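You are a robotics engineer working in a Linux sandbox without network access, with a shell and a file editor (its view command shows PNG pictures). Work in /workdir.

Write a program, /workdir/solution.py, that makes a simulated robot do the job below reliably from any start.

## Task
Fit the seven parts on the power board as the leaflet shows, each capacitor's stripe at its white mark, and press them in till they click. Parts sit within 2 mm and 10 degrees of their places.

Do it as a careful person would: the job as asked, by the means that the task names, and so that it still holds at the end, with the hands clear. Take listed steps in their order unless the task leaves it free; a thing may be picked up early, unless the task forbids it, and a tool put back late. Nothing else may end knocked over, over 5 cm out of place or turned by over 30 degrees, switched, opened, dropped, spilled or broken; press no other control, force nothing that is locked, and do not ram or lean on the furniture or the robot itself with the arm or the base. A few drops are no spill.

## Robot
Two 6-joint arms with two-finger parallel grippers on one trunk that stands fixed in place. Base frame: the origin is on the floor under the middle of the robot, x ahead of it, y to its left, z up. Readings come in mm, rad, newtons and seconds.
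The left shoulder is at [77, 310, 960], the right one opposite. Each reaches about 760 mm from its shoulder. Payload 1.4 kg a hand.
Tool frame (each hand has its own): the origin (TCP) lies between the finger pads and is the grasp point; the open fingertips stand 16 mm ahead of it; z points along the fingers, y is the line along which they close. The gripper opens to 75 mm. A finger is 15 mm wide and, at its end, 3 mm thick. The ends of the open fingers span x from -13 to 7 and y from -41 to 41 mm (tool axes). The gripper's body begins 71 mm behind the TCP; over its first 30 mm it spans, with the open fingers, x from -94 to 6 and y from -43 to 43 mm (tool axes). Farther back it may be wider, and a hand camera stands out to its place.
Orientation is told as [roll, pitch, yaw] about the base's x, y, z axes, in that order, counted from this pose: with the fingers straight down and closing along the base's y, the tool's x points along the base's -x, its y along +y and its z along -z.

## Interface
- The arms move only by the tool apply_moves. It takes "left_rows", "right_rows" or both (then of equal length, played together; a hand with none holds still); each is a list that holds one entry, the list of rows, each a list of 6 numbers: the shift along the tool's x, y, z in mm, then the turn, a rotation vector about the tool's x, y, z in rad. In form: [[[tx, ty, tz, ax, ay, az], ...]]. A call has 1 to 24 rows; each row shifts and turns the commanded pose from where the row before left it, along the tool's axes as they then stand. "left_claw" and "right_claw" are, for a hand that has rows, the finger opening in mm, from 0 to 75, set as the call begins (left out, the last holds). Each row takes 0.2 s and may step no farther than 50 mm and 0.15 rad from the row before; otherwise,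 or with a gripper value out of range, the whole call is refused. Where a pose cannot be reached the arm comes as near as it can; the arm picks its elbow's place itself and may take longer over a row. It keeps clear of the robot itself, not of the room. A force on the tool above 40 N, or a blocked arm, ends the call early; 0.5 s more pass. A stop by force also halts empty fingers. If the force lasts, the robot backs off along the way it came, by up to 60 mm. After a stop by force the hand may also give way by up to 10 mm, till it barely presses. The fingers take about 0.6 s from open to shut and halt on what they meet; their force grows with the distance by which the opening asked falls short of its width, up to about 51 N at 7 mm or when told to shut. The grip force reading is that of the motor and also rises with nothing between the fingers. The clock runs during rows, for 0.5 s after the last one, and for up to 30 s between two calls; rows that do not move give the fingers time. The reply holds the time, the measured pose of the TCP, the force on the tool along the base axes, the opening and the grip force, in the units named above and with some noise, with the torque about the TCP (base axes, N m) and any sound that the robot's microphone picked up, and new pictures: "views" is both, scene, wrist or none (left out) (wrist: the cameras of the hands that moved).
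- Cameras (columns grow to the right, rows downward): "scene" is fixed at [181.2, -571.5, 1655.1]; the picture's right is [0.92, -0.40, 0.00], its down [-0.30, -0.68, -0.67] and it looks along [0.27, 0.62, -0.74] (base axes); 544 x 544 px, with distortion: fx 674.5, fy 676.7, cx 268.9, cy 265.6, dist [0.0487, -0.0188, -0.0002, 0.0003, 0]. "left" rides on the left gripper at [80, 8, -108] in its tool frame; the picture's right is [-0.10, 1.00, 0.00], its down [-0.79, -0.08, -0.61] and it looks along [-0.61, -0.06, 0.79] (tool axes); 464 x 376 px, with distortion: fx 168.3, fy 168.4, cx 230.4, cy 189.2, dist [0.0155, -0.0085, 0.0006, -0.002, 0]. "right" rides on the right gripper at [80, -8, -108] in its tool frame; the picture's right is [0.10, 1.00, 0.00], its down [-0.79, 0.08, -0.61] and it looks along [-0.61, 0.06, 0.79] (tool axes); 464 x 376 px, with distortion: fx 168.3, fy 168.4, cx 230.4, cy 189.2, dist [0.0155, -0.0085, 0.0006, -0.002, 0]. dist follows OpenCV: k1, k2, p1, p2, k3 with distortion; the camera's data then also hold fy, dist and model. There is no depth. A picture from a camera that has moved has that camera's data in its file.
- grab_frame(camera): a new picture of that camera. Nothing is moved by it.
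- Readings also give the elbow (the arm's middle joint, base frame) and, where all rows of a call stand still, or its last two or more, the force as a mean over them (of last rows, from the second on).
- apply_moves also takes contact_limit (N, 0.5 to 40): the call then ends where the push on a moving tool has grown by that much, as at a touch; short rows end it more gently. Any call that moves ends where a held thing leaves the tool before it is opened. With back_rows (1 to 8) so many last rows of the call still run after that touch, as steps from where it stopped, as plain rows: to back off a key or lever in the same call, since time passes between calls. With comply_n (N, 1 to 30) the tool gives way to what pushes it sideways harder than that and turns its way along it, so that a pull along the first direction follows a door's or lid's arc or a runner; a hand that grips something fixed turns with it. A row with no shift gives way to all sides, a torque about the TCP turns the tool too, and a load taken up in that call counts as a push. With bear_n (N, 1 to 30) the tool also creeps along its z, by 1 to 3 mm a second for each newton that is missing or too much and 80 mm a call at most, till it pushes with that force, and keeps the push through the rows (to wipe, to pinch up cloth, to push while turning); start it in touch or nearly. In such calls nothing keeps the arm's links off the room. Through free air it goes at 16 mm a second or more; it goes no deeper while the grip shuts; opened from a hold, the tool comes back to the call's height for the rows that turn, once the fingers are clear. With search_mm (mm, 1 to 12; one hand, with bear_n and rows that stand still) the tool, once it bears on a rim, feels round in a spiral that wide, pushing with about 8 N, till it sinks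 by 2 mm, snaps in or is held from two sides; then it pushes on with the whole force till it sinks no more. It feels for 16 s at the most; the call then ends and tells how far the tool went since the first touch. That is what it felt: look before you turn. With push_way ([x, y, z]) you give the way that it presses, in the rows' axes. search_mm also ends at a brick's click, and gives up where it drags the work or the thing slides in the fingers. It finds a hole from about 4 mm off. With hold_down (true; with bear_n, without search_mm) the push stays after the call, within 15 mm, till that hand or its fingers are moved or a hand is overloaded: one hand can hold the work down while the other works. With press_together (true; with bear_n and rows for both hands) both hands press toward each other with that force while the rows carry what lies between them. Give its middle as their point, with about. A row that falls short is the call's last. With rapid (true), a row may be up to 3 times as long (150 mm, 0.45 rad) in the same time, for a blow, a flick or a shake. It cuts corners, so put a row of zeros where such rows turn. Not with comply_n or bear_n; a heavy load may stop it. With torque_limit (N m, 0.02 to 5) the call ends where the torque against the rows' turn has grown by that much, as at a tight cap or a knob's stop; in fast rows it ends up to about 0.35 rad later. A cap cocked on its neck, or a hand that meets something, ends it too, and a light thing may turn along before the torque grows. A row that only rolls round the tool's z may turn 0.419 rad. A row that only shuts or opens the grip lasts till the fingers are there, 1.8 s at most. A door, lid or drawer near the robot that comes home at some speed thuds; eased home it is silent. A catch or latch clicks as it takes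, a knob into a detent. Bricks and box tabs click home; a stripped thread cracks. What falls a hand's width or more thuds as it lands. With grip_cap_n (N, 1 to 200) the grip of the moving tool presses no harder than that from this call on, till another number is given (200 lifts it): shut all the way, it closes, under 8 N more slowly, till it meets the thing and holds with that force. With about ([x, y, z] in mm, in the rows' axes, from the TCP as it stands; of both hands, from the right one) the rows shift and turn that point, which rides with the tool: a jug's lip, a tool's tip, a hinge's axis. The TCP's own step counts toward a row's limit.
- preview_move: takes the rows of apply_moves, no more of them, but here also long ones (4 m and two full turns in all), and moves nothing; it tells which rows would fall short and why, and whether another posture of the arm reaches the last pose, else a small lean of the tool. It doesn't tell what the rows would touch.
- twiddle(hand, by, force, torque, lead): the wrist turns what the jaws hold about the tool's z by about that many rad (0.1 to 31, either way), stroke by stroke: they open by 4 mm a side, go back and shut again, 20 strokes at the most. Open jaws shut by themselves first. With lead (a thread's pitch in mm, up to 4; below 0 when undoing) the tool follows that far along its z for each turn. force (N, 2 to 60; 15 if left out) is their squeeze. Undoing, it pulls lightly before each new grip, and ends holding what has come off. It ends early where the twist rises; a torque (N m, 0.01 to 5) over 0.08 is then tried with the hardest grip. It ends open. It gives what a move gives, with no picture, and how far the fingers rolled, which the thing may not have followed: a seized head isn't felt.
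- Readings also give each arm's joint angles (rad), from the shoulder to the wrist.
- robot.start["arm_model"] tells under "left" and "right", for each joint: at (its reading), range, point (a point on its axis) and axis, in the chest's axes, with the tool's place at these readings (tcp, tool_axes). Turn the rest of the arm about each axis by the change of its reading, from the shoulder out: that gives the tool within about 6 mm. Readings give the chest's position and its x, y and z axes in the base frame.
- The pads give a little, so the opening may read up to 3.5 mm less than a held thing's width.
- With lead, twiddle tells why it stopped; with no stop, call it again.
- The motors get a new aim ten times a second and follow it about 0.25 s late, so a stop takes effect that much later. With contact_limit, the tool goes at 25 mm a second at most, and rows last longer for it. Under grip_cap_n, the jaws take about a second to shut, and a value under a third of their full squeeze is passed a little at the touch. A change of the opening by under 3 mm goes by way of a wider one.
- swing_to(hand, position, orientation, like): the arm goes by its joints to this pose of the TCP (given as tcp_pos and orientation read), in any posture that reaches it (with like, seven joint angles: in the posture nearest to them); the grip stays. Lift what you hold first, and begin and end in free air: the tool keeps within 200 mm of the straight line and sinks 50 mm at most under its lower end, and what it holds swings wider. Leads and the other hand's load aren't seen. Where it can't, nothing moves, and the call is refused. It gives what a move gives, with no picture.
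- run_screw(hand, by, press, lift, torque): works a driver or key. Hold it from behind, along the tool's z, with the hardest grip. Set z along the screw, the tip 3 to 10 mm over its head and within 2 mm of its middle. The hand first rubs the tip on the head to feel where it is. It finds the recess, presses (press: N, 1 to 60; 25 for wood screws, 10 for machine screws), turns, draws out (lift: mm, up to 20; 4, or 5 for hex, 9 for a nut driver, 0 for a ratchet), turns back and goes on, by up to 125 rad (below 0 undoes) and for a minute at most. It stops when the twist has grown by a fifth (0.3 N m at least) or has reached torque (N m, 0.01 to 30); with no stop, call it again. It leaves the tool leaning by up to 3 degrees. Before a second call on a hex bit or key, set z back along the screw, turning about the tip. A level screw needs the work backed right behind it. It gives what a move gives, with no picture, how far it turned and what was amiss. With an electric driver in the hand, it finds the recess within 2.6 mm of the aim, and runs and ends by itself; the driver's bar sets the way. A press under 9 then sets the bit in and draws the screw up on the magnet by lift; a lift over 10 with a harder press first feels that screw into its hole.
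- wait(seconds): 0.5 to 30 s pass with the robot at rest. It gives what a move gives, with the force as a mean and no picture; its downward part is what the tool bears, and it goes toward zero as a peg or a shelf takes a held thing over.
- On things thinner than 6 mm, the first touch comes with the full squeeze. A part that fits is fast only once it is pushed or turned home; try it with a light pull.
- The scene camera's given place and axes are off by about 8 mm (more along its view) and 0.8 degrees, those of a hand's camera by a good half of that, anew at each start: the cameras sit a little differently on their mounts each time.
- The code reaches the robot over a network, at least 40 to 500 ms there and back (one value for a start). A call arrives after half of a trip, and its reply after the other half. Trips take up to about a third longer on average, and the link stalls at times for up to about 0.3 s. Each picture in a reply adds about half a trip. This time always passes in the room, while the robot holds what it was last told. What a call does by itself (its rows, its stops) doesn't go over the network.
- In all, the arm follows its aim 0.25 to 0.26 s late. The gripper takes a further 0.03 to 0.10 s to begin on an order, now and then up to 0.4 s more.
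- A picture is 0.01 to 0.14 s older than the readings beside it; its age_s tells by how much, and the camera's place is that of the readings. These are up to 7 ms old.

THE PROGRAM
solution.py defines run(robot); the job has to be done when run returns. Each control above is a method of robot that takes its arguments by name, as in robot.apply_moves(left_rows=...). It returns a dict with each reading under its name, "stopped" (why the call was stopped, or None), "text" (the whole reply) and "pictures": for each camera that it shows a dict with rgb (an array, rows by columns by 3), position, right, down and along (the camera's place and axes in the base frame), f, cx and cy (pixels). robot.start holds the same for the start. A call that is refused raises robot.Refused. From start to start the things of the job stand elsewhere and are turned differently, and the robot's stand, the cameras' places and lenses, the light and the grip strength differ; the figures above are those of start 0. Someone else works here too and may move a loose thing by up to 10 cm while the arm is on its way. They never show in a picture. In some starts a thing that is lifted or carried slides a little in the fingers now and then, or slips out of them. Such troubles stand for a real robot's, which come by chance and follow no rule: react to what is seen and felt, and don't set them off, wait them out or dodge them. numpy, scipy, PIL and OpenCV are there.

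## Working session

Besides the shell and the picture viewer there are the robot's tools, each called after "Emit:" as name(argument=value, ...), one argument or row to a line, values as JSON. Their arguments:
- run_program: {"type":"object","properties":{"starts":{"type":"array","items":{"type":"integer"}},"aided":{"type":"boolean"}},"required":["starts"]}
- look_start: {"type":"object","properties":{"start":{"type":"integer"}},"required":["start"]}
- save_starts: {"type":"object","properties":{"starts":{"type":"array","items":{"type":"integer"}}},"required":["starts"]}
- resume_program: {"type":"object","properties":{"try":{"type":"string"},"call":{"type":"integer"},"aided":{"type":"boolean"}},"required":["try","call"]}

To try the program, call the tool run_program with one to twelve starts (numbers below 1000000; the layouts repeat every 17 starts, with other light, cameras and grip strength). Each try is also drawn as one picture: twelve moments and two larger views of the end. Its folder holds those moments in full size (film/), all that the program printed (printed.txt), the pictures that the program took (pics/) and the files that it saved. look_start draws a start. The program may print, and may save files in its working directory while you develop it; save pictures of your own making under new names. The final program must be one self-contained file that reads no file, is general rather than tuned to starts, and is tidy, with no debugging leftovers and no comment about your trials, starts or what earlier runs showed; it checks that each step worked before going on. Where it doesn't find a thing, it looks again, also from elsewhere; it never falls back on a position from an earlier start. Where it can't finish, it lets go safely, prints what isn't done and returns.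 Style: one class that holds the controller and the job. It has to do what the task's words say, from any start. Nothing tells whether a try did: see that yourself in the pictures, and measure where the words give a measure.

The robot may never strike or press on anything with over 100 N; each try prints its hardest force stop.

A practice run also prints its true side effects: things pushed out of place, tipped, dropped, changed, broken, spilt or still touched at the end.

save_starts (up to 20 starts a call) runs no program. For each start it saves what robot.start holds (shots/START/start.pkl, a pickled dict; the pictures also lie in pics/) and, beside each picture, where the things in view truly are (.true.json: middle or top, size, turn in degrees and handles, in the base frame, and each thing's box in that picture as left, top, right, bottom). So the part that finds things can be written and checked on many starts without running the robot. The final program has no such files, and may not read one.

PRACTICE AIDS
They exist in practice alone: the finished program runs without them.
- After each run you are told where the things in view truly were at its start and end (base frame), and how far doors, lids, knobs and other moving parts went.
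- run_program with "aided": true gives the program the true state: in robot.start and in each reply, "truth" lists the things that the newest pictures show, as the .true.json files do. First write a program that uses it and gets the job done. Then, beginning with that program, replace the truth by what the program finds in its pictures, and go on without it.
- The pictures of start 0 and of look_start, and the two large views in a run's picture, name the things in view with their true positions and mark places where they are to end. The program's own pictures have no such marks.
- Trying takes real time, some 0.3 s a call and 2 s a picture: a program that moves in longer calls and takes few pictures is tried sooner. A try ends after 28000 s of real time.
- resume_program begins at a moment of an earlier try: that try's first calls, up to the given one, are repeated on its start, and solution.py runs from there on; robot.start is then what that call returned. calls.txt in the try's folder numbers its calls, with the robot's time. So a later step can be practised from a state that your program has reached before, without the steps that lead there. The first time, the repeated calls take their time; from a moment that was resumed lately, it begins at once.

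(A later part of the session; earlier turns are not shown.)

```bash
cd /workdir && cat src/65_survey.py src/70_hold.py src/80_job.py
```

```text
    # ------------------------------------------------------------ the survey of the table

    def own_hand(self, view, rays, grow=2.5, turned=np.eye(4)):
        """Depth at which rays of a view meet its own hand."""
        eye = self.eye(view.hand) @ turned
        palm = slab("black", (-100, FLAT_X + grow), (-70, 70), (-100, PALM_Z + grow))
        return np.minimum(finger_depth(rays, eye, view.opening, grow), cast([palm], rays, eye)[0])

    def shows_fixtures(self, camera, rays, names):
        """Tells for a camera's rays whether they meet one of these fixtures."""
        hit = np.zeros(rays.shape[:2], bool)
        for box in (self.fixtures[name] for name in names if name in self.fixtures):
            solid = slab("black", *np.c_[-box.half - 1.5, box.half + 1.5])
            hit |= cast([solid], rays, box.back @ camera)[1] >= 0
        return hit

    def shows_block_sides(self, camera, rays):
        """Tells for a camera's rays whether they meet a block's side or come close to that."""
        hit = np.zeros(rays.shape[:2], bool)
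        for box in (self.fixtures[name] for name in BLOCKS if name in self.fixtures):
            outer, top = (slab("pink", *np.c_[-box.half, box.half] + grow)
                          for grow in ((-2, 2), ((2, -2), (2, -2), (15.9, 0))))
            hit |= (cast([outer], rays, box.back @ camera)[1] >= 0) & (cast([top], rays, box.back @ camera)[1] < 0)
        return hit

    def table_maps(self, views, share, heights, hidden_by=()):
        """For each height and view, a map that tells the share of a colour there; nan where it isn't seen."""
        maps = []
        for view in views:
            rays = view.lens.rays[::2, ::2]
            hidden = (self.own_hand(view, rays) < np.inf) | self.shows_fixtures(self.camera(view), rays, hidden_by)
            hidden = cv2.resize(hidden.astype(np.uint8), view.lens.size, interpolation=cv2.INTER_NEAREST)
            rgb = blur(balanced(view), 0.6)
            shares = share(rgb) if share else cv2.morphologyEx(
                np.float32(bare_share(rgb, self.shows_block_sides(self.camera(view), view.lens.rays))), cv2.MORPH_CLOSE, np.ones((3, 3)))
            image = np.dstack([shares, 1 - hidden]).astype(np.float32)
            seen = [from_above(view.lens, self.camera(view), image, MAP_X, MAP_Y, height) for height in heights]
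            maps.append([np.where(level[..., 1] > 0.99, level[..., 0], np.nan).astype(np.float16) for level in seen])
        return np.array(maps).swapaxes(0, 1)

    def camera_at(self, hand, place, yaw, pitch, roll=0.0):
        """Motor angles that bring the camera to a place, with the tool turned by these degrees."""
        rotation = tool_pose(place, yaw * DEG, pitch * DEG, roll * DEG)[:3, :3]
        return self.joints_for(hand, pose(rotation, place - rotation @ self.eye(hand)[:3, 3]))

    def find_board(self):
        """Looks for the board with both hands, from several places if need be. Gives the views that show it."""
        for back, aside, yaw in ((280, 140, 15), (250, 200, 40), (250, 230, -10)):
            ways = {hand: joint_line(hand, self.joints[hand], self.camera_at(hand, (back, aside * side, 1040), -yaw * side, 18))
                    for hand, side in SIDE.items()}
            self.drive({hand: self.against_friction(hand, way) for hand, way in ways.items()}, 2, views="wrist")
            views = [self.look(hand) for hand in SIDE]
            for view in views:
                green = mean_seen(self.table_maps([view], board_share, [BOARD_Z])[0]) * (MAP_X < 660) * (abs(MAP_Y) < 260)[:, None]
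                for _ in range(3 if not self.sightings else 1):
                    if not self.sightings:
                        spot = best_box(green.astype(np.float32), 130, 85, [0.0])[1][:3, 3]
                        self.board = pose(rot_z(-90 * DEG), (spot[0], spot[1], BOARD_Z))
                        green[norm(map_points() - spot, axis=2) < 70] = 0
                    if self.sight_board(view, 30 if not self.sightings else 60):
                        break
            if self.sightings:
                return views
        raise Mishap("the board isn't to be seen")

    def find_leaflet(self, views):
        """Marks the room that the leaflet takes up: it leans back from the edge where its paper meets the table."""
        paper, teal = (mean_seen(self.table_maps(views, share, [TABLE_Z], HOLDER)[0]) for share in (paper_share, teal_share))
        evidence = (paper - np.minimum(4 * teal, 1)) * (MAP_X > self.board[0, 3])
        score, edge = best_box(evidence, 420, 16, np.arange(-30, 31, 1.5) * DEG, (24, 0, 16))
        self.log("leaflet", score, edge[:3, 3], turn_of(edge)[2] / DEG)  #DBG
        if score > 0.4:
            self.fixtures["leaflet"] = fixture(edge @ shift(-10) @ pose(rot_y(23 * DEG)) @ shift(80, 0, 150), (80, 214, 155))

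    def calibrate_arms(self, views):
        """Shows the board to each hand in postures that differ as much as they can."""
        for hand in SIDE:
            self.park(OTHER[hand])
            aims = [aimed_camera(self.board[:3, 3], *way) for way in itertools.product(
                (150, 210), (30, 45, 60), range(-100, 101, 20), (22, 32), [0], (-35, 0, 35))]
            options = [(q, aim) for aim in aims for q in [self.joints_to_see(hand, aim, 0.12)] if q is not None]
            tried = [self.joints[hand]]
            while options and len(tried) < 14:
                known = sum(seen.hand == hand for seen in self.sightings)
                if known >= 9:
                    break
                if known < 2:
                    options.sort(key=lambda option: -norm(option[0] - tried[-1]))
                else:
                    options.sort(key=lambda option: norm((option[0] - tried) * (2, 1, 1, 1, 1, 1), axis=1).min()
                                 - 0.35 * abs(option[0] - tried[-1]).max())
                q = self.joints_to_see(hand, options.pop()[1])
                if q is not None and self.gap(hand, q) > (25 if known < 4 else 12) and self.route(hand, q):
                    tried.append(q)
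                    self.travel(hand, q, views="wrist")
                    views.append(self.look(hand))
                    self.sight_board(views[-1], 30 if known < 4 else 15)
                    self.mark_holder()
            if sum(seen.hand == hand for seen in self.sightings) < 4:
                raise Mishap(f"the {hand} hand's camera doesn't make out the board")

    def mark_holder(self):
        self.fixtures["holder"] = fixture(self.board @ shift(z=-15), (84, 59, 15))
        self.fixtures["tabs"] = fixture(self.board @ shift(z=-27), (108, 13, 3))

    def find_blocks(self, views):
        pink, teal = (mean_seen(self.table_maps(views, share, [BLOCK_Z], HOLDER)[0]) for share in (pink_share, teal_share))
        evidence = np.minimum(2 * pink, 1) - np.minimum(3 * teal, 1)
        for name in BLOCKS:
            self.fixtures.pop(name, None)
            yaw = turn_of(best_box(evidence, 200, 56, np.arange(-180, 0, 8) * DEG)[1])[2]
            score, frame = best_box(evidence, 200, 56, yaw + np.arange(-5, 6) * DEG, (6, 6, 6))
            self.log("block", score, frame[:3, 3], turn_of(frame)[2] / DEG)  #DBG
            if score > 0.5:
                self.fixtures[name] = fixture(frame @ shift(z=8), (28, 100, 8))
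                evidence[box_distance(carry(inv(frame), map_points()), np.array([28, 100, 1])) < 6] = -1

    def find_spots(self, views):
        """Places where something lies that isn't known yet, the likeliest first."""
        ground = map_points()
        away = {name: box_distance(carry(box.back, ground)[..., :2], box.half[:2]) for name, box in self.fixtures.items()}
        off_block = np.min([away[name] for name in BLOCKS if name in away] + [np.full(ground.shape[:2], 300.0)], 0)
        weights = np.array([norm(ground - self.camera(view)[:3, 3], axis=2) ** -4 for view in views], np.float32)
        levels = []
        for maps in self.table_maps(views, None, [TABLE_Z + 6, BLOCK_Z + 5], BACKDROPS):
            seen = np.isfinite(maps) * weights
            taken = 1 - np.nansum(maps * seen, 0) / (seen.sum(0) + 1e-30)
            levels.append(np.where(seen.sum(0) > 1.15 * seen.max(0), taken, np.nan))
        taken = np.fmax(np.where(off_block > 0, levels[0], np.nan), levels[1])
        open_table = np.pad((taken < 0.3).astype(np.uint8), 30)
        open_table = cv2.morphologyEx(open_table, cv2.MORPH_CLOSE, np.ones((41, 41)))[30:-30, 30:-30]
        taken = ramp(np.nan_to_num(taken), 0.5, 0.9) * cv2.erode(open_table, np.ones((7, 7)), borderValue=0)
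        for part in self.parts:
            if part.pose is not None:
                middle = carry(part.pose, part.kind.middle)
                taken[part_distance(part.kind, carry(inv(part.pose), map_points(middle[2]))) < 6] = 0
        taken = blur(taken.astype(np.float32), 2.2) * np.interp(off_block, (70, 200), (1, 0.6))
        self.taken = taken  #DBG
        spots = []
        for _ in range(12):
            cell = np.unravel_index(taken.argmax(), taken.shape)
            if taken[cell] < 0.25:
                break
            spots.append(Record(place=np.r_[ground[cell][:2], BLOCK_Z + 8 if off_block[cell] < 5 else TABLE_Z + 12],
                                strength=taken[cell], tried_with=0))
            taken = taken * (norm(ground - ground[cell], axis=2) > 22)
        return spots

    def survey(self):
        views = [self.view(hand, self.robot.start["pictures"][hand]) for hand in SIDE]
        first = self.find_board()
        self.mark_holder()
        self.find_leaflet([view for view in first if view.on_board is not None])
        self.fixtures[UNSEEN] = fixture(shift(450, 0, TABLE_Z), (300, 450, 40))
        views += first
        self.calibrate_arms(views)
        self.find_leaflet(views)
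        return views

    def table_shot(self, view, centre, radius, step, skip=None):
        """A shot of a place on the table, with the bare table and blocks as its ground."""
        shot = make_shot(view, self.camera(view), centre, radius, step)
        shot.usable &= self.own_hand(view, shot.rays, turned=shot.turned) == np.inf
        shot.usable &= ~self.shows_fixtures(shot.camera, shot.rays, BACKDROPS)
        for part in self.parts_near(centre, skip):
            grown = [Record(axis=body.axis, middle=body.middle, half=body.half + 1.5, stripe=0) for body in part.kind.bodies]
            shot.cover = np.minimum(shot.cover, cast(grown, shot.rays, inv(part.pose) @ shot.camera)[0])
        bare = bare_share(blur(shot.rgb, 0.6), self.shows_block_sides(shot.camera, shot.rays)) > 0.5
        bare = cv2.distanceTransform(bare.astype(np.uint8), cv2.DIST_L2, 3) > 1.9 / shot.step
        bare = cv2.dilate(bare.astype(np.uint8), np.ones((3, 3))) > 0
        shot.ground = ground_of(shot, bare & shot.usable & (shot.cover == np.inf))
        return shot

    def in_plain_sight(self, place, eye):
        """Tells whether the fixtures and the known parts leave a place to be seen from the point eye."""
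        way = unit(eye - place)
        before = place + way * np.arange(12, 90, 4)[:, None]
        behind = place - way * np.linspace(0, (place[2] - TABLE_Z) / max(way[2], 0.2), 5)[:, None]
        gaps = [box_distance(carry(box.back, np.vstack([before, behind]) if name in BACKDROPS else before), box.half) - 3
                for name, box in self.fixtures.items() if name != UNSEEN]
        gaps += [part_distance(part.kind, carry(inv(part.pose), before)) for part in self.parts_near(place)
                 if norm(carry(part.pose, part.kind.middle) - place) > 12]
        return np.hstack(gaps).min() > 0

    def views_of(self, place, views, count):
        """The views that show a place best, from different sides, each with its direction and distance."""
        options = []
        for view in views:
            camera = self.camera(view)
            if in_picture(view.lens, project(view.lens, camera, place), 15).all():
                local = (place - camera[:3, 3]) @ camera[:3, :3]
                if self.own_hand(view, np.float32(local[:2] / local[2]).reshape(1, 1, 2), 9)[0, 0] == np.inf:
                    distance = norm(local) * (1 if self.in_plain_sight(place, camera[:3, 3]) else 2.5)
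                    options.append((view, unit(camera[:3, 3] - place), distance))
        chosen = []
        while options and len(chosen) < count:
            options.sort(key=lambda option: -option[2] * (1 + 1.5 * max([option[1] @ way for _, way, _ in chosen] + [0]) ** 4))
            chosen.append(options.pop())
        return chosen

    def polish(self, fits, views, step, tilt, drop, skip=None):
        """Refines guesses at what lies in one place, all on the same shots."""
        middles = np.array([carry(fit.pose, fit.kind.middle) for fit in fits])
        centre = middles.mean(0)
        radius = max(norm(middle - centre) + fit.kind.radius for middle, fit in zip(middles, fits)) + 2
        shots = [self.table_shot(view, centre, radius, step, skip) for view in views]
        self.shots = shots  #DBG
        return [refine(fit.kind, fit.pose, shots, lying_prior(fit.kind, tilt, drop), (0.8, 0, 0, 0)) for fit in fits]

    def identify(self, place, views, kinds, reach=12.0):
        """Fits parts of these kinds to what lies near a place. Gives the fits, the best first."""
        views = [view for view, _, _ in self.views_of(place, views, 4)]
        shots = [self.table_shot(view, place, reach + 26, SCAN_STEP) for view in views]
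        guesses = distinct([guess for kind in kinds if views for guess in lying_guesses(kind, shots, place, reach, 5)], 10)
        if not guesses:
            return []
        fits = distinct(self.polish([guess for guess in guesses if guess.cost < 0.4 * guesses[0].cost], views, 1.3, 0.15, 3), 3)
        best = fits[0]
        twins = [Record(kind=best.kind, pose=best.pose @ twin) for twin in best.kind.twins]
        fits = distinct(fits + self.polish(twins, views, 1.3, 0.15, 3), 4)
        return distinct(self.polish(fits, views, 0.65, 0.03, 1.2), 4)

    def name_spots(self, spots, views):
        """Finds out which of the missing parts lie at these spots."""
        for spot in spots[:8] + spots:
            missing = [part for part in self.parts if self.is_missing(part)]
            if len(missing) in (0, spot.tried_with) or any(part_distance(part.kind, carry(inv(part.pose), spot.place)) < 7
                                                           for part in self.parts_near(spot.place)):
                continue
            spot.tried_with = len(missing)
            fits = self.identify(spot.place, views, {part.kind.name: part.kind for part in missing}.values())
            self.log("spot", spot.place, spot.strength, [(fit.kind.name, int(fit.cost), round(fit.miss, 2), int(fit.area)) for fit in fits])  #DBG
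            if fits and fits[0].miss < 0.45 and fits[0].cost < -0.1 * fits[0].area:
                part = next(part for part in missing if part.kind is fits[0].kind)
                part.pose, part.views = fits[0].pose, views
                part.fits, part.shots = fits, self.shots  #DBG

    def is_missing(self, part):
        return part.pose is None and not any(held and held.part is part for held in self.held.values())


    # ------------------------------------------------------------ choosing grasps

    def grasp_costs(self, hand, frame, grasps, room, back, skip=None):
        """Rates grasps on a part at frame, with the fingers open by room; inf where they can't be taken.

        The tool must also be able to stand back by that shift, or along its own axis if back is a number."""
        tools, costs = frame @ grasps["tool"], np.full(len(grasps), np.inf)
        lean = np.arccos(np.clip(-tools[:, 2, 2], -1, 1))
        q = self.rough_joints(hand, tools)
        far = self.rough_joints(hand, tools @ shift(z=-back) if np.isscalar(back) else pose(None, back) @ tools)
        margin = np.minimum(leeway(q), leeway(far))
        tips = carry(tools, np.array([(FLAT_X, 0, TIP_Z), (FINGER_BACK[-1], 0, TIP_Z)]))
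        usable = (lean < 57 * DEG) & (margin > 0.09) & (np.minimum(q, far)[:, 2] > 0.5) & (self.fixed_gap(tips).min(1) > 1)
        for width in np.unique(grasps["width"][usable]):
            some = usable & (grasps["width"] == width)
            gaps = self.hand_gaps(hand, tools[some], round(width + room), skip, BODY_MARGIN)
            costs[some] = (np.where(gaps > 1.2, 2 / np.maximum(gaps, 1), np.inf) + (lean[some] / (45 * DEG)) ** 2
                           + 40 / grasps["area"][some] + 0.06 / margin[some] + 0.15 / (q[some, 2] - 0.3))
        return costs

    def pick_options(self, part, hand):
        kind, grasps = part.kind, self.grasps[part.kind.name]
        if kind.round and abs(part.pose[2, 2]) > 0.9:
            grasps = spun(grasps, np.arange(0, 180, 22.5) * DEG)
        elif kind.round:
            grasps = spun(grasps, [math.atan2(part.pose[2, 0], -part.pose[2, 1])])
        grasps = grasps[((part.pose[2, :3] @ grasps["tool"][:, :3, 2:])[:, 0] < -0.5)
                        & (abs(grasps["tool"][:, :3, 1] @ part.pose[2, :3]) < 0.3)]
        costs = self.grasp_costs(hand, part.pose, grasps, APPROACH_ROOM, STAND_OFF, part)
        return grasps[costs < np.inf], costs[costs < np.inf]

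    def seats(self, part):
        """The poses in which a part sits right on the board."""
        return [self.board @ shift(*part.place) @ pose(rot_z(spin)) for spin in (0, math.pi)[:1 + part.kind.half_turn]]

    def seat_costs(self, part, hand, grasps):
        """Rates grasps for setting a part into the board. Gives the costs and the seat that each is best for."""
        kind, tools = part.kind, grasps["tool"]
        offset = (grasps["centre"] - kind.tips.mean(0)) * (1, 1, 0)
        lever = norm(np.cross(offset, tools[:, :3, 1]), axis=1)
        extra = (lever / 4) ** 2 + kind.round * (1 + tools[:, 1, 0]) * 0.6
        costs = np.array([self.grasp_costs(hand, seat, grasps, RELEASE_ROOM, HOVER * UP, part) + extra
                          for seat in self.seats(part)])
        return costs.min(0), costs.argmin(0)

    # ------------------------------------------------------------ a part in the hand

    def hand_shot(self, hand, view, step=0.5):
        """A shot of the part that a hand holds, in that hand's tool frame."""
        held = self.held[hand]
        camera = self.eye(hand) if view.hand == hand else inv(view.other) @ self.eye(view.hand)
        kind = held.part.kind
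        shot = make_shot(view, camera, carry(held.grip, kind.middle), kind.radius + 9, step)
        shot.cover = np.minimum(self.own_hand(view, shot.rays, 0.8, shot.turned), finger_depth(
            shot.rays, inv(view.other) @ self.eye(view.hand) @ shot.turned, view.other_opening, 2.0))
        shot.slip = 0.1 if view.hand == hand else 2.5
        return shot

    def fit_in_hand(self, hand, views):
        held = self.held[hand]
        kind, shots = held.part.kind, [self.hand_shot(hand, view) for view in views]
        starts = [held.grip @ pose(rot_z(spin * DEG)) for spin in ((0, -40, 40) if kind.round else (0,))]
        fits = [refine(kind, start, shots, holding_prior(kind, start, 2.0, 0.06, 0.4), (2, 1, 0.5, 0, 0)) for start in starts]
        fit = min(fits, key=lambda fit: fit.cost)
        self.log("in hand", kind.name, deg6(apart(kind, fit.pose, held.grip)), "sd", deg6(np.sqrt(np.diag(fit.spread))), "miss", fit.miss, fit.area, fit.cost, fit.slips[1:])  #DBG
        self.keep("hand", hand, views, held.grip, fit.pose, kind.name, held.grasp)  #DBG
        held.grip = fit.pose
        return fit

    def confirm(self, part, view):
        """Checks in a new view that a part still lies in its place, and refines that place."""
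        kind = part.kind
        centre = carry(part.pose, kind.middle)
        views = [view] + [old for old, _, _ in self.views_of(centre, part.views, 2)]
        shots = [self.table_shot(one, centre, kind.radius + 9, 0.65, part) for one in views]
        for shot in shots:
            shot.slip = 0.3 if shot.view is view else 2.0
        fit = refine(kind, part.pose, shots, lying_prior(kind, 0.02, 1.0), (2, 1, 0.5, 0, 0))
        alone = compare(kind, pose(None, fit.slips[0]) @ fit.pose, shots[0], slopes=False)
        self.log("confirm", kind.name, deg6(apart(kind, fit.pose, part.pose)), "miss", fit.miss, alone.miss, alone.area, alone.cost)  #DBG
        part.pose = fit.pose
        return True

    def close_on(self, hand, width):
        """Shuts the fingers, gently at first. Tells whether they hold a thing of this width."""
        self.set_claw(hand, 0, 5, grip_cap_n=6)
        self.set_claw(hand, 0, 2, grip_cap_n=200)
        self.log("closed", hand, self.opening(hand), width, self.reply[hand + "_gripper_force"], self.force(hand))  #DBG
        return abs(self.opening(hand) + 1.3 - width) < 2.5

    def pick(self, part, hand, grasp):
        target = part.pose @ grasp["tool"]
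        self.claw[hand] = grasp["width"] + APPROACH_ROOM
        self.travel(hand, self.joints_along(hand, [target @ shift(z=-STAND_OFF)])[0], views="wrist")
        self.confirm(part, self.look(hand))
        target = part.pose @ grasp["tool"]
        back = -18 * target[:3, 2]
        lead = self.approach(hand, target @ shift(z=-10), back, 1.5, tries=2, least=self.least)
        self.approach(hand, target, back, 1.5, lead, 2, least=self.least)
        if not self.close_on(hand, grasp["width"]):
            self.set_claw(hand, grasp["width"] + APPROACH_ROOM)
            self.straight(hand, target @ shift(z=-STAND_OFF))
            raise Mishap(f"the fingers didn't find the {part.kind.name}")
        self.held[hand] = Record(part=part, grasp=grasp, grip=centred(part.kind, inv(self.tool(hand)) @ part.pose, grasp))
        part.pose = None
        start = self.tool(hand)
        self.straight(hand, shift(z=12) @ start, 3, views="wrist")
        self.fit_in_hand(hand, [self.look(hand)])
        self.straight(hand, shift(z=HOVER) @ start)
    def prepare_job(self):
        self.least = 0.0
        self.grasps = {kind.name: grasps_of(kind) for kind in (JACK, CHOKE, SMALL_CAP, TRANSFORMER, HEAT_SINK, LARGE_CAP)}
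        self.held = {hand: None for hand in SIDE}
        self.parts = []
        self.white = {hand: np.full(3, 255.0) for hand in SIDE}
        self.fixtures = {}
        self.rest_joints = {hand: inverse(hand, tool_pose((270, 300 * side, 960), 0, 15 * DEG)) for hand, side in SIDE.items()}
```

```bash
cd /workdir && cat dev/p8.py dev/fake.py dev/build.py dev/dbg.py dev/lib.py dev/rec.py dev/t29.py dev/res.py; python3 dev/lay.py
```

```text
def close_views(f,h,C):
    seen=[];V=[]
    for c in sorted(C,key=lambda c:c[0]):
        for n in range(3):
            B=[unit((p-c)[:2]) for p,cam in seen if norm(p-c)<175 and in_picture(f.lens[h],project(f.lens[h],cam,c),25).all()]
            spread=max([np.arccos(np.clip(a@b,-1,1)) for a in B for b in B]+[0])
            if len(B)>=2 and spread>80*DEG: break
            q=f.viewpoint(h,c,lambda p:norm(p-c)/70+max([unit((p-c)[:2])@b for b in B]+[-1]),(100,120,145,170),(40,52,64))
            if q is None: break
            f.travel(h,q,views='wrist');V.append(f.look(h));cam=f.camera(V[-1]);seen.append((cam[:3,3],cam))
    return V

STIFF=np.array([80,80,80,10,10,10.])*1e3
def held_lead(f,h,way):
    out,last,sign=[],f.joints[h],np.zeros(6)
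    for q in way:
        sign=np.clip(sign+(q-last)/0.001,-1,1);out.append(q+DEAD_BAND*sign);last=q
    return out
def cycle(f,h,seat,aim,var,g):
    held=f.held[h];kind=held.part.kind;pin=kind.tips[norm(kind.tips[:,:2]-kind.tips.mean(0)[:2],axis=1).argmax()]*(1,1,0)
    axis=unit(np.cross(UP,pin-kind.tips.mean(0)*(1,1,0)))
    def Q(x,y,z,yaw=0,tilt=0):
        T=pose(None,pin-4*UP)@pose(turn(axis*tilt*DEG))@pose(None,4*UP-pin)
        return f.joints_along(h,[seat@pose(rot_z((yaw+aim[2])*DEG),(x+aim[0],y+aim[1],z))@T@inv(held.grip)])[0]
    J=jacobian(h,Q(0,0,0),carry(seat,(0,0,-4)))[:3]
    N,R,lam,Y,tilt=((0,0,0,0,0),(1.5,2.5,.3,4,0),(3,2.5,.4,4,0),(3,0,0,5,0),(3,2.5,0,4,0),(0,2,0,4,0),(2.5,2.5,.4,0,6))[var]
    rows=[((0,0,z,0,tilt),(0,0,0)) for z in (10,9,7,5)+((3,) if var!=5 else ())]
    n=(0,14,14,8,16,15,11)[var];th=g.uniform(0,6.28)
    for k in range(n):
        t=(k+1)/(n+1);e=np.array([np.cos(th+k*6.283/(6 if var!=4 else 9)),np.sin(th+k*6.283/(6 if var!=4 else 9))])*np.sin(np.pi*t)**.7
        z,F=3,N
        if var==5: z=5.5-5*t
        if var==4 and k%4 in (2,3): z,F=5.5,0
        rows.append(((*(R*e),z,Y*np.sin(k*6.283/4.6+.7),tilt),(*(lam*N*e),-F)))
    if var==6: rows+=[((0,0,3,y,tl),(0,0,-3)) for y,tl in ((0,3),(4,0),(0,0),(-4,0),(-2,0))]
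    rows+=[((0,0,0,0,0),(0,0,-F)) for F in (3.5,5)]
    way=held_lead(f,h,[Q(*p) for p,F in rows]);f.heard=''
    return f.drive({h:[q+J.T@(seat[:3,:3]@F)/STIFF for q,(p,F) in zip(way,rows)]},0)
def trials(f,h,part,st):
    held=f.held[h];gr=held.grasp.copy();gr['tool']=inv(held.grip);c,k=f.seat_costs(part,h,np.array([gr]));seat=f.seats(part)[k[0]];rel=inv(f.board)@seat;g=np.random.default_rng(st)
    f.travel(h,f.joints_along(h,[shift(z=HOVER)@seat@inv(held.grip)])[0])
    def where(): return deg6(twist_of(inv(seat)@f.tool(h)@held.grip))
    def relook():
        f.straight(h,shift(z=16)@seat@inv(held.grip),views='wrist');heard=f.heard;v=f.look(h);f.sight_board(v);f.fit_in_hand(h,[v])
        B=f.camera(v)@inv(v.on_board) if v.on_board is not None else f.board
        f.log('relook',heard,'seat moved',deg6(twist_of(inv(seat)@B@rel)),'open',f.opening(h));return B@rel
    seat=relook();t0=f.reply['clock'];n=st;fails=0
    f.log('tool',np.degrees(np.arccos(-f.tool(h)[2,2])),f.joints[h])
    for _ in range(90):
        var=n%7;n+=1;s=(n//7%2)*1.0+max(0,fails-7)*.1;s=min(s,2.);aim=g.normal(0,1,3)*(s,s,2*s)
        try: ok=cycle(f,h,seat,aim,var,g)
        except Mishap: f.log('skip',var);continue
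        w=where();first=f.heard
        if not f.heard and w[2]<.3:
            q=f.joints[h];J=jacobian(h,q,carry(seat,(0,0,0)))[:3]
            f.drive({h:[q+J.T@(0,0,-F)/STIFF for F in (8,11,14)]},0);f.log('  harder',where(),f.force(h),f.heard)
        f.log('CYCLE',var,int('snap' in first),int('snap' in f.heard),aim,w,seat[:3,:3].T@f.force(h),f.heard,'' if ok else extra(f))
        fails+=1
        if f.heard:
            fails=0
            if f.reply['clock']-t0>360: break
            f.heard='';seat=relook()
        elif fails%8==0: seat=relook()
        if f.reply['clock']-t0>420: break
    f.heard='';q=f.joints[h];J=jacobian(h,q,carry(seat,(0,0,0)))[:3];f.drive({h:[q+J.T@(0,0,-1)/STIFF]},1);f.log('relaxed',where(),f.force(h),f.heard)
    f.set_claw(h,held.grasp['width']+RELEASE_ROOM);f.log('opened',where(),f.force(h),f.heard);f.held[h]=None
    f.straight(h,shift(z=HOVER)@f.tool(h),views='wrist');f.log('lifted',f.heard);part.pose=seat
def run(robot):
    watchdog(1900)
    st=int(os.getcwd().split('start')[-1]);t=Tape(robot);f=BoardFitter(t);truth={}
    want={8:JACK,10:JACK,6:CHOKE,15:CHOKE,4:SMALL_CAP,11:SMALL_CAP,0:TRANSFORMER,7:TRANSFORMER,1:HEAT_SINK,3:HEAT_SINK,5:LARGE_CAP,9:LARGE_CAP}[st%17]
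    for x in json.load(open('/workdir/dev/truth.json'))[str(st%17)]:
        if x['name'] in [k.name for k,_ in LEAFLET]: truth[(x['name'],tuple(x['centre']))]=x
    views=f.survey();f.find_blocks(views);del f.fixtures['unseen parts']
    for k,(n,c) in enumerate(truth): f.fixtures[k]=fixture(shift(*c),(25,25,24))
    todo=list(LEAFLET);h='left' if want in (CHOKE,TRANSFORMER,HEAT_SINK) else 'right';s=SIDE[h]
    f.park(OTHER[h]);V=close_views(f,h,[np.array(c) for n,c in truth if c[1]*s>0]);views+=V
    for k,((n,c),x) in enumerate(truth.items()):
        if c[1]*s<0: continue
        step=[z for z in todo if z[0].name==n][0];todo.remove(step);F=f.identify(np.array(c,float),V,[step[0]],14)
        if x['tilt']==0: F=[g for g in F if g.pose[2,2]>.9]
        if x['tilt']==0 and step[0] in (TRANSFORMER,HEAT_SINK,JACK): f.log('yaws',x['yaw'],[turn_of(g.pose)[2]/DEG for g in F])
        if not F: f.log('!!! none',n);continue
        f.log(n,carry(F[0].pose,(0,0,(step[0].height-5)/2))-c,x['tilt'],x['yaw'],turn_of(F[0].pose)/DEG,[int(g.cost) for g in F])
        f.parts.append(Record(kind=step[0],place=step[1],pose=F[0].pose,views=V,up=x['tilt']==0));del f.fixtures[k]
    f.find_blocks(views[-14:])
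    best=(np.inf,)
    for part in [p for p in f.parts if p.up and p.kind is want]:
        for h in SIDE:
            G,c=f.pick_options(part,h)
            if len(G):
                c=c+f.seat_costs(part,h,G)[0]
                if c.min()<best[0]: best=(c.min(),h,G[c.argmin()],part)
    f.log('=====',want.name,best[:2])
    if best[0]==np.inf: return
    _,h,G,part=best;f.log('grasp',G['tool'][:3].T,G['area'])
    try:
        f.park(OTHER[h]);f.pick(part,h,G);trials(f,h,part,st)
    except Mishap as e: f.log('!!!',e)
    f.log('cpu',time.process_time())
import sys,os,pickle,json,glob; sys.path.insert(0,'/workdir')
import solution as S, numpy as np
from scipy.spatial.transform import Rotation as Rot
class Fake:
    class Refused(Exception): pass
    def __init__(s,st):
        s.start=pickle.load(open(f'/workdir/shots/{st%17}/start.pkl','rb'));s.n=0;s.rows=0;s.pics=0
        s.start['truth']=[t for f in glob.glob(f'/workdir/shots/{st%17}/pics/*.true.json') for t in json.load(open(f))['things']]
        s.T={h:S.pose(Rot.from_euler('xyz',s.start[h+'_orientation']).as_matrix()@S.DOWN,s.start[h+'_tcp_pos']) for h in S.SIDE}
    def rep(s):
        r=dict(s.start);r['pictures']=dict(r['pictures']);s.n+=1;r['clock']=s.n*.7+s.rows*.2;r['stopped']=None
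        for h,g in S.SIDE.items():
            r[h+'_tcp_pos']=s.T[h][:3,3].tolist();r[h+'_orientation']=Rot.from_matrix(s.T[h][:3,:3]@S.DOWN).as_euler('xyz').tolist()
            q=S.inverse(h,s.T[h],-.2); assert q is not None
            r[h+'_joint angles']=[-g*q[0],q[1],0,q[2],q[3],np.pi/2+g*q[4],g*q[5]]
        return r
    def apply_moves(s,**k):
        s.pics+='views' in k
        for h in S.SIDE:
            s.rows+=len(k.get(h+'_rows',[[]])[0])
            for w in k.get(h+'_rows',[[]])[0]:
                m=3 if k.get("rapid") else 1; assert np.linalg.norm(w[:3])<=50*m and np.linalg.norm(w[3:])<=.15*m
                s.T[h]=s.T[h]@S.twist(w)
        return s.rep()
    def swing_to(s,**k): return s.rep()
    def grab_frame(s,**k): return s.rep()
    def wait(s,**k): return s.rep()
    def preview_move(s,**k): return s.rep()
BOARD={2:(533,-54),8:(426,-7),4:(421,4),16:(450,0)};LEAF={8:(582,0,-6),4:(517,99,16)}
for st in map(int,sys.argv[1:]):
    def sb(self,v,*a,**k):
        self.board=S.pose(S.rot_z(-90*S.DEG),(*BOARD.get(st%17,(450,0)),S.BOARD_Z));v.on_board=np.linalg.inv(self.board)@self.camera(v);self.sightings.append(S.Record(hand=v.hand));return True
    def fl(self,v):
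        x,y,a=LEAF.get(st%17,(700,0,0));self.fixtures["leaflet"]=S.fixture(S.pose(S.rot_z(a*S.DEG),(x,y,760))@S.shift(-10)@S.pose(S.rot_y(23*S.DEG))@S.shift(80,0,150),(80,214,155))
    def ident(self,place,views,kinds,reach=0):
        x=min(json.load(open('/workdir/dev/truth.json'))[str(st%17)],key=lambda x:np.linalg.norm(x['centre']-place));k=kinds[0]
        return [S.Record(kind=k,cost=0,pose=S.pose(S.rot_z(x['yaw']*S.DEG),(*x['centre'][:2],776)))]
    def fb(self,v): pass
    S.BoardFitter.identify=ident;S.BoardFitter.find_blocks=fb;S.BoardFitter.close_on=lambda *a:True
    if not hasattr(S,'_r'):
        S._r=S.refine
        def rf(kind,frame,*a):
            r=S._r(kind,frame,*a);r.pose=frame;return r
        S.refine=rf
    S.BoardFitter.sight_board=sb;S.BoardFitter.find_leaflet=fl
    os.makedirs(f'/tmp/f/start{st}',exist_ok=True);os.chdir(f'/tmp/f/start{st}');f=Fake(st);S.run(f);print(st,f.n,'calls',f.rows,'rows',f.pics,'pics',[l[:70] for l in open('out.txt') if '!!!' in l])
"""build.py dev <script>  |  build.py final"""
import sys,glob,re
src=''.join(open(f).read() for f in sorted(glob.glob('/workdir/src/*.py')))
if sys.argv[1]=='final':
    src=''.join(l for l in src.splitlines(True) if '#DBG' not in l)
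else:
    src+=open('/workdir/dev/dbg.py').read()+open('/workdir/dev/rec.py').read()+open(sys.argv[2]).read()
compile(src,'solution.py','exec'); open('/workdir/solution.py','w').write(src); print(len(src.splitlines()),'lines')

import os, pickle, time, threading, sys, json
np.set_printoptions(precision=2, suppress=True, linewidth=220)
def watchdog(seconds):
    t=threading.Timer(seconds,lambda: os._exit(3)); t.daemon=True; t.start()
def _log(self,*a):
    if not hasattr(self,'_out'): self._out=open('out.txt','w')
    print('%.0f'%self.reply['clock'],*[('%.2f'%x if isinstance(x,(float,np.floating)) else x) for x in a],file=self._out,flush=True)
BoardFitter.log=_log
def deg6(t): return np.asarray(t)*[1,1,1,1/DEG,1/DEG,1/DEG]
def _keep(self,what,*a):
    import copy
    def slim(x):
        if isinstance(x,list): return [slim(y) for y in x]
        if isinstance(x,Record) and hasattr(x,'lens'): x=copy.copy(x);x.lens=None
        return x
    with open('keep.pkl','ab') as o: pickle.dump((what,self.reply['clock'],dict(self.unknowns),self.board,*map(slim,a)),o)
BoardFitter.keep=_keep
def extra(f): return [l for l in f.reply['text'].split('\n') if not l.startswith(('left_','right_','chest','clock','right joints','left joints'))] or ''
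import sys,glob,os
sys.path.insert(0,'/workdir/dev')
_src=''.join(open(f).read() for f in sorted(glob.glob('/workdir/src/*.py')))+open('/workdir/dev/dbg.py').read()
open('/tmp/lib_src.py','w').write(_src)
exec(compile(_src,'/tmp/lib_src.py','exec'))
from mont import mont
def offline(start,quiet=True):
    f=BoardFitter(Record(start=start))
    f.log=(lambda *a:None) if quiet else print
    return f
def tape(path):
    f=open(path if path.endswith('.pkl') else path+'/tape.pkl','rb');out=[]
    while True:
        try: out.append(pickle.load(f))
        except EOFError: return out
def show(kind,frame,shot,size=200,both=True):
    r=compare(kind,frame,shot,slopes=False);back=inv(OPPONENT).T
    to=lambda a:(255*np.clip(a@back,0,1)[...,::-1]**.8).astype(np.uint8)
    d,u=getattr(r,'drawn',(shot.image,shot.usable));d=to(d);d[~u]=d[~u]//2+np.uint8([0,0,90])
    a=cv2.resize(to(shot.image),(size,size),interpolation=cv2.INTER_CUBIC)
    g=((np.arange(size)+.5)/size*len(shot.rays)-.5-shot.half)/shot.f
    dep,lab=cast(kind.solids,np.dstack(np.meshgrid(g,g)).astype(np.float32),inv(frame)@shot.camera)
    l=np.where(lab<0,-1,lab//FACES*4+np.where(lab%FACES>=14,3,np.minimum(lab%FACES,2)))
    for i,s in enumerate(kind.solids):
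        if s.axis is not None: l[l==i*4+2]=i*4+1
    e=(l!=np.roll(l,1,0))|(l!=np.roll(l,1,1));e[::2,::2]=e[1::2,1::2]=False;b=a.copy();b[e]=(0,255,0)
    return [b,cv2.resize(d,(size,size),interpolation=cv2.INTER_CUBIC)] if both else [b]
KIND={k.name:k for k,_ in LEAFLET}
def as_truth(fit):
    """centre, tilt of a fit in the truth's terms"""
    k=fit.kind;c=carry(fit.pose,(0,0,(k.height-5)/2));return c,np.degrees(np.arccos(np.clip(fit.pose[2,2],-1,1)))
class Replay:
    """plays a tape back to the program, whatever it asks"""
    class Refused(Exception): pass
    def __init__(s,path): s.T=tape(path);s.start=s.T[0][4];s.n=0
    def __getattr__(s,name):
        def call(**k):
            s.n+=1;assert s.T[s.n][1]==name,(s.n,name,s.T[s.n][1]);return s.T[s.n][4]
        return call
RUNS={0:'010_start102',1:'010_start103',2:'011_start121',3:'010_start105',4:'010_start106',5:'010_start107',6:'010_start108',7:'010_start109',8:'010_start110',9:'011_start128',10:'010_start112',11:'010_start113',12:'011_start114',13:'011_start115',14:'011_start116',15:'011_start117',16:'011_start118'}
def rows_of(f,h,k,start):
    F=[start]
    for w in k.get(h+'_rows',[[]])[0]: F.append(F[-1]@twist(np.array(w)))
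    return F
def dataset(run):
    """fitter with the run's final calibration, and all its views (with tag, n, truth)"""
    run='/workdir/runs/'+RUNS.get(run,run);T=tape(run);f=offline(T[0][4]);V=[];f.T=T;f.paths={}
    for n,name,k,tag,r in T:
        if n:
            F={h:rows_of(f,h,k,f.command[h]) for h in SIDE if h+'_rows' in k};f.paths[n]=F
            f.absorb(r,() if r.get('stopped') else {h:[q for q in (inverse(h,x) for x in F[h][1:]) if q is not None] for h in F})
            for h in F: f.command[h]=f.stopped_at(h,F[h]) if r.get('stopped') else F[h][-1]
        for h,p in r.get('pictures',{}).items():
            if h in SIDE: v=f.view(h,p);v.tag=tag;v.n=n;v.truth=r.get('truth');V.append(v)
    c=pickle.load(open(run+'/cal.pkl','rb'));f.unknowns,f.board=c[:2]
    if len(c)>2: f.sightings,f.truth=c[2:4]
    return f,V
def overlay(v,cam,polys,scale=2,col=(0,0,255)):
    im=cv2.resize(v.rgb[...,::-1],None,fx=scale,fy=scale,interpolation=cv2.INTER_CUBIC)
    for P in polys:
        P=np.array(P,float);pts=np.vstack([np.linspace(a,b,40) for a,b in zip(P,np.roll(P,-1,0))])
        for x,y in project(v.lens,cam,pts):
            if x>-900: cv2.circle(im,(int((x+.5)*scale),int((y+.5)*scale)),1,col,-1)
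    return im
def ds(L):
    start,V,u,b,s,truth,tr=pickle.load(open(f'/tmp/ds{L}.pkl','rb'));f=offline(start);f.unknowns,f.board,f.sightings,f.truth,f.tr=u,b,s,truth,tr
    for v in V:
        v.lens=f.lens[v.hand];v.white=f.white[v.hand]=white_of(v.rgb,f.white[v.hand])
    return f,V

class Tape:
    """records every call and reply"""
    def __init__(s,robot):
        s.robot=robot; s.Refused=robot.Refused; s.f=open('tape.pkl','wb'); s.n=0; s.tag=''; s.start=robot.start; s.put('start',{},robot.start)
    def put(s,name,k,r):
        pickle.dump((s.n,name,k,s.tag,r),s.f); s.f.flush(); s.n+=1
    def __getattr__(s,name):
        def call(**k):
            r=getattr(s.robot,name)(**k); s.put(name,k,r); return r
        return call
from lib import *
Ls=list(map(int,sys.argv[1:]));ims=[];lab=[]
for L in Ls:
    f,V=ds(L);V=[v for v in V if not(L==14 and v.n>51)];W=[v for v in V if v.tag!='close'];f.mark_holder();f.find_leaflet(W[2:8]+W[-8:]);f.find_blocks(W[-14:]+W[2:8])
    off=np.mean([f.fixtures[n].pose[:3,3]-min((x['centre'] for k,x in f.tr.items() if 'block' in k),key=lambda c:norm(f.fixtures[n].pose[:3,3]-c)) for n in BLOCKS],0)*(1,1,0)
    f.parts=[Record(kind=k,place=p,pose=None) for k,p in LEAFLET];C=[v for v in V if v.tag=='close'];t=time.time();logs=[];f.log=lambda *a:logs.append(a)
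    f.name_spots(f.find_spots(C),V);print(L,'%.0fs'%(time.time()-t),len(logs),'tries')
    for p in f.parts:
        if p.pose is None: print(L,'BAD',p.kind.name,'NONE',*logs,sep='\n   ');continue
        b=p.fits[0];cc,tilt=as_truth(b);x=min([x for x in f.truth if x['name']==p.kind.name],key=lambda x:norm(cc-off-x['centre']));c=x['centre']+off
        ok=abs(tilt-x['tilt'])<12 and norm(cc-c)<10
        print(L,'ok ' if ok else 'BAD',x['name'][:7],x['tilt'],'|',cc-c,'t%.0f'%tilt,'miss %.2f'%b.miss,'c/a %.2f'%(b.cost/b.area),[(g.kind.name[:2],int(g.cost),int(as_truth(g)[1])) for g in p.fits[:3]])
        if not ok or b.miss>.25:
            for s,sl in list(zip(p.shots,b.slips))[:3]: ims+=show(b.kind,pose(None,sl)@b.pose,s,215,False);lab.append(f'{L} {x["name"][:5]}')
    out=[]
    for p in f.parts:
        if p.pose is not None:
            for s in p.shots: s.view=None
            out.append((p.kind.name,p.fits[0].pose,p.fits[0].slips,p.shots))
    pickle.dump((out,f.fixtures,f.board,f.unknowns),open(f'/tmp/fit{L}.pkl','wb'))
if ims: cv2.imwrite(f'/tmp/m{Ls[0]}.png',mont(ims,9,1,lab))
def load_all(path):
    f=open(path,'rb');out=[]
    while True:
        try: out.append(pickle.load(f))
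        except EOFError: return out
def restore(robot,tape_on=True):
    st=int(os.getcwd().split('start')[-1].split('_')[0]);run='/workdir/runs/012_start%d'%st;T=load_all(run+'/tape.pkl')
    now=robot.start['clock'];call=min(T,key=lambda t:abs(t[4]['clock']-now))[0]
    f=BoardFitter(Record(start=T[0][4]))
    for n,name,k,tag,r in T[1:call+1]:
        F={}
        for h in SIDE:
            if h+'_rows' in k:
                F[h]=[f.command[h]]
                for w in k[h+'_rows'][0]: F[h].append(F[h][-1]@twist(np.array(w)))
                f.claw[h]=k[h+'_claw']
        if name!='grab_frame': f.absorb(r)
        if name=='swing_to': f.command[k['hand']]=f.read_pose(k['hand'])
        for h in F: f.command[h]=f.stopped_at(h,F[h]) if r.get('stopped') else F[h][-1]
        for h,p in r.get('pictures',{}).items():
            if h in SIDE: f.view(h,p)
    k=[k for k in load_all(run+'/keep.pkl') if k[0]=='hand' and k[1]<=T[call][4]['clock']][-1]
    f.unknowns,f.board,h=k[2],k[3],k[4];f.mark_holder()
    at=inv(f.board)@f.tool(h)@k[7];kind,place=min([s for s in LEAFLET if s[0].name==k[8]],key=lambda s:norm(s[1]-at[:2,3]))
    part=Record(kind=kind,place=place,pose=None);f.held[h]=Record(part=part,grip=k[7],grasp=k[9])
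    f.robot=Tape(robot);f.absorb(robot.start);f.calibrate=lambda:None;f.heard=''
    f.log('restored',call,now,T[call][4]['clock'],h,kind.name,place,f.reply[h+'_tcp_pos'],T[call][4][h+'_tcp_pos'])
    return f,h,min(f.seats(part),key=lambda s:norm(turn_of(inv(s)@f.tool(h)@k[7])))
STIFF=np.array([80,80,80,10,10,10.])*1e3
0 J(505,-135,779 y-86) H(528,220,768 y-111 t108) L(452,-138,790 y-176) BL(446,256,768 y-70) BR(432,-140,768 y-86) K(361,237,782 y45 t95) s(361,-101,773 y-94 t180) s(402,-142,785 y4) T(446,256,786 y-70)
1 J(504,-186,779 y-68) H(517,168,788 y-78) L(454,-205,790 y-158) BL(459,156,768 y-78) BR(436,-213,768 y-68) K(425,163,782 y-66 t95) s(366,-240,785 y-68) s(391,-148,767 y-1 t90) T(459,156,786 y-78)
2 J(510,-281,767 y-157 t90) H(633,166,783 y-173 t90) L(445,-239,790 y-162) BL(554,210,768 y-110) BR(426,-245,768 y-72) K(523,292,766 y35 t95) s(355,-268,785 y-72) s(398,-254,785 y18) T(554,210,786 y-110)
3 J(548,-123,779 y-70) H(436,271,788 y-79) L(498,-141,790 y-160) BL(377,259,768 y-79) BR(479,-148,768 y-70) K(289,302,766 y76 t95) s(409,-174,785 y-70) s(451,-158,785 y20) T(377,259,786 y-79)
4 J(606,-194,784 y-172) H(389,191,788 y-115) L(560,-201,790 y-162) BL(335,216,768 y-115) BR(541,-208,768 y-72) K(280,240,782 y-24 t95) s(470,-231,785 y-72) s(513,-217,785 y18) T(335,216,786 y-115)
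5 J(475,-124,783 y107 t35) H(310,208,768 y85 t108) L(423,-136,790 y-177) BL(448,240,768 y-69) BR(404,-137,768 y-87) K(517,281,782 y-50 t95) s(332,-116,783 y80 t90) s(368,-147,783 y39 t90) T(448,240,786 y-69)
6 J(525,-209,779 y-95) H(563,241,768 y-13 t108) L(494,-151,778 y-91 t180) BL(440,290,768 y-107) BR(452,-202,768 y-95) K(387,306,786 y-107) s(320,-187,766 y-81 t90) s(422,-199,785 y-5) T(440,290,786 y-107)
7 J(467,-93,768 y10 t180) H(373,231,788 y-100) L(440,-138,790 y-170) BL(314,241,768 y-100) BR(420,-142,768 y-80) K(264,241,782 y153 t95) s(346,-154,785 y-80) s(391,-159,782 y-125 t90) T(314,241,786 y-100)
8 J(465,-184,779 y-67) H(501,143,783 y-117 t90) L(416,-204,790 y-157) BL(441,153,768 y-90) BR(398,-211,768 y-67) K(386,153,786 y-90) s(341,-245,782 y113 t90) s(370,-223,785 y23) T(441,153,786 y-90)
9 J(496,-263,783 y-138 t90) H(569,230,788 y-75) L(446,-219,790 y154) BL(511,214,768 y-75) BR(428,-210,768 y-116) K(458,200,786 y-75) s(360,-177,785 y-116) s(401,-197,785 y-26) T(511,214,786 y-75)
10 J(451,-185,779 y-65) H(421,254,783 y-177 t90) L(454,-258,771 y97 t90) BL(394,241,768 y-60) BR(385,-216,768 y-65) K(347,213,786 y-60) s(317,-248,785 y-65) s(358,-229,785 y25) T(394,240,786 y-61)
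11 J(642,-187,783 y24 t90) H(480,289,788 y-63) L(590,-179,790 y176) BL(427,262,768 y-63) K(354,227,782 y-171 t95) s(496,-172,785 y-94) s(541,-175,785 y-4) T(427,262,786 y-63)
12 J(424,-266,779 y-62) H(387,94,783 y75 t90) L(370,-294,787 y-45 t90) BL(322,92,768 y-82) BR(359,-300,768 y-62) K(270,83,782 y-11 t95) s(278,-334,782 y-9 t90) s(317,-314,783 y-73 t90) T(322,92,786 y-82)
13 J(651,-208,779 y-118) H(501,376,769 y-113 t90) L(570,-215,779 y68 t122) BL(397,293,768 y-75) K(344,281,782 y24 t95) s(520,-138,785 y-118) s(560,-160,785 y-28) T(397,293,786 y-75)
14 J(605,-231,779 y-110) H(368,157,768 y76 t108) L(557,-224,787 y-1 t90) BL(324,237,768 y-106) BR(536,-207,768 y-110) K(248,264,782 y-1 t95) s(454,-161,782 y-48 t90) s(541,-152,766 y-60 t90) T(324,237,786 y-106)
15 J(614,-239,768 y-159 t180) H(486,361,783 y9 t90) L(548,-209,790 y-159) BL(421,291,768 y-58) K(375,261,786 y-58) s(460,-243,785 y-69) s(523,-225,782 y-154 t90) T(421,291,786 y-58)
16 J(494,-244,779 y-76) H(621,211,788 y-84) L(443,-256,790 y-166) BL(562,205,768 y-84) BR(423,-261,768 y-76) K(507,200,786 y-84) s(351,-279,785 y-76) s(394,-268,785 y14) T(562,205,786 y-84)
```

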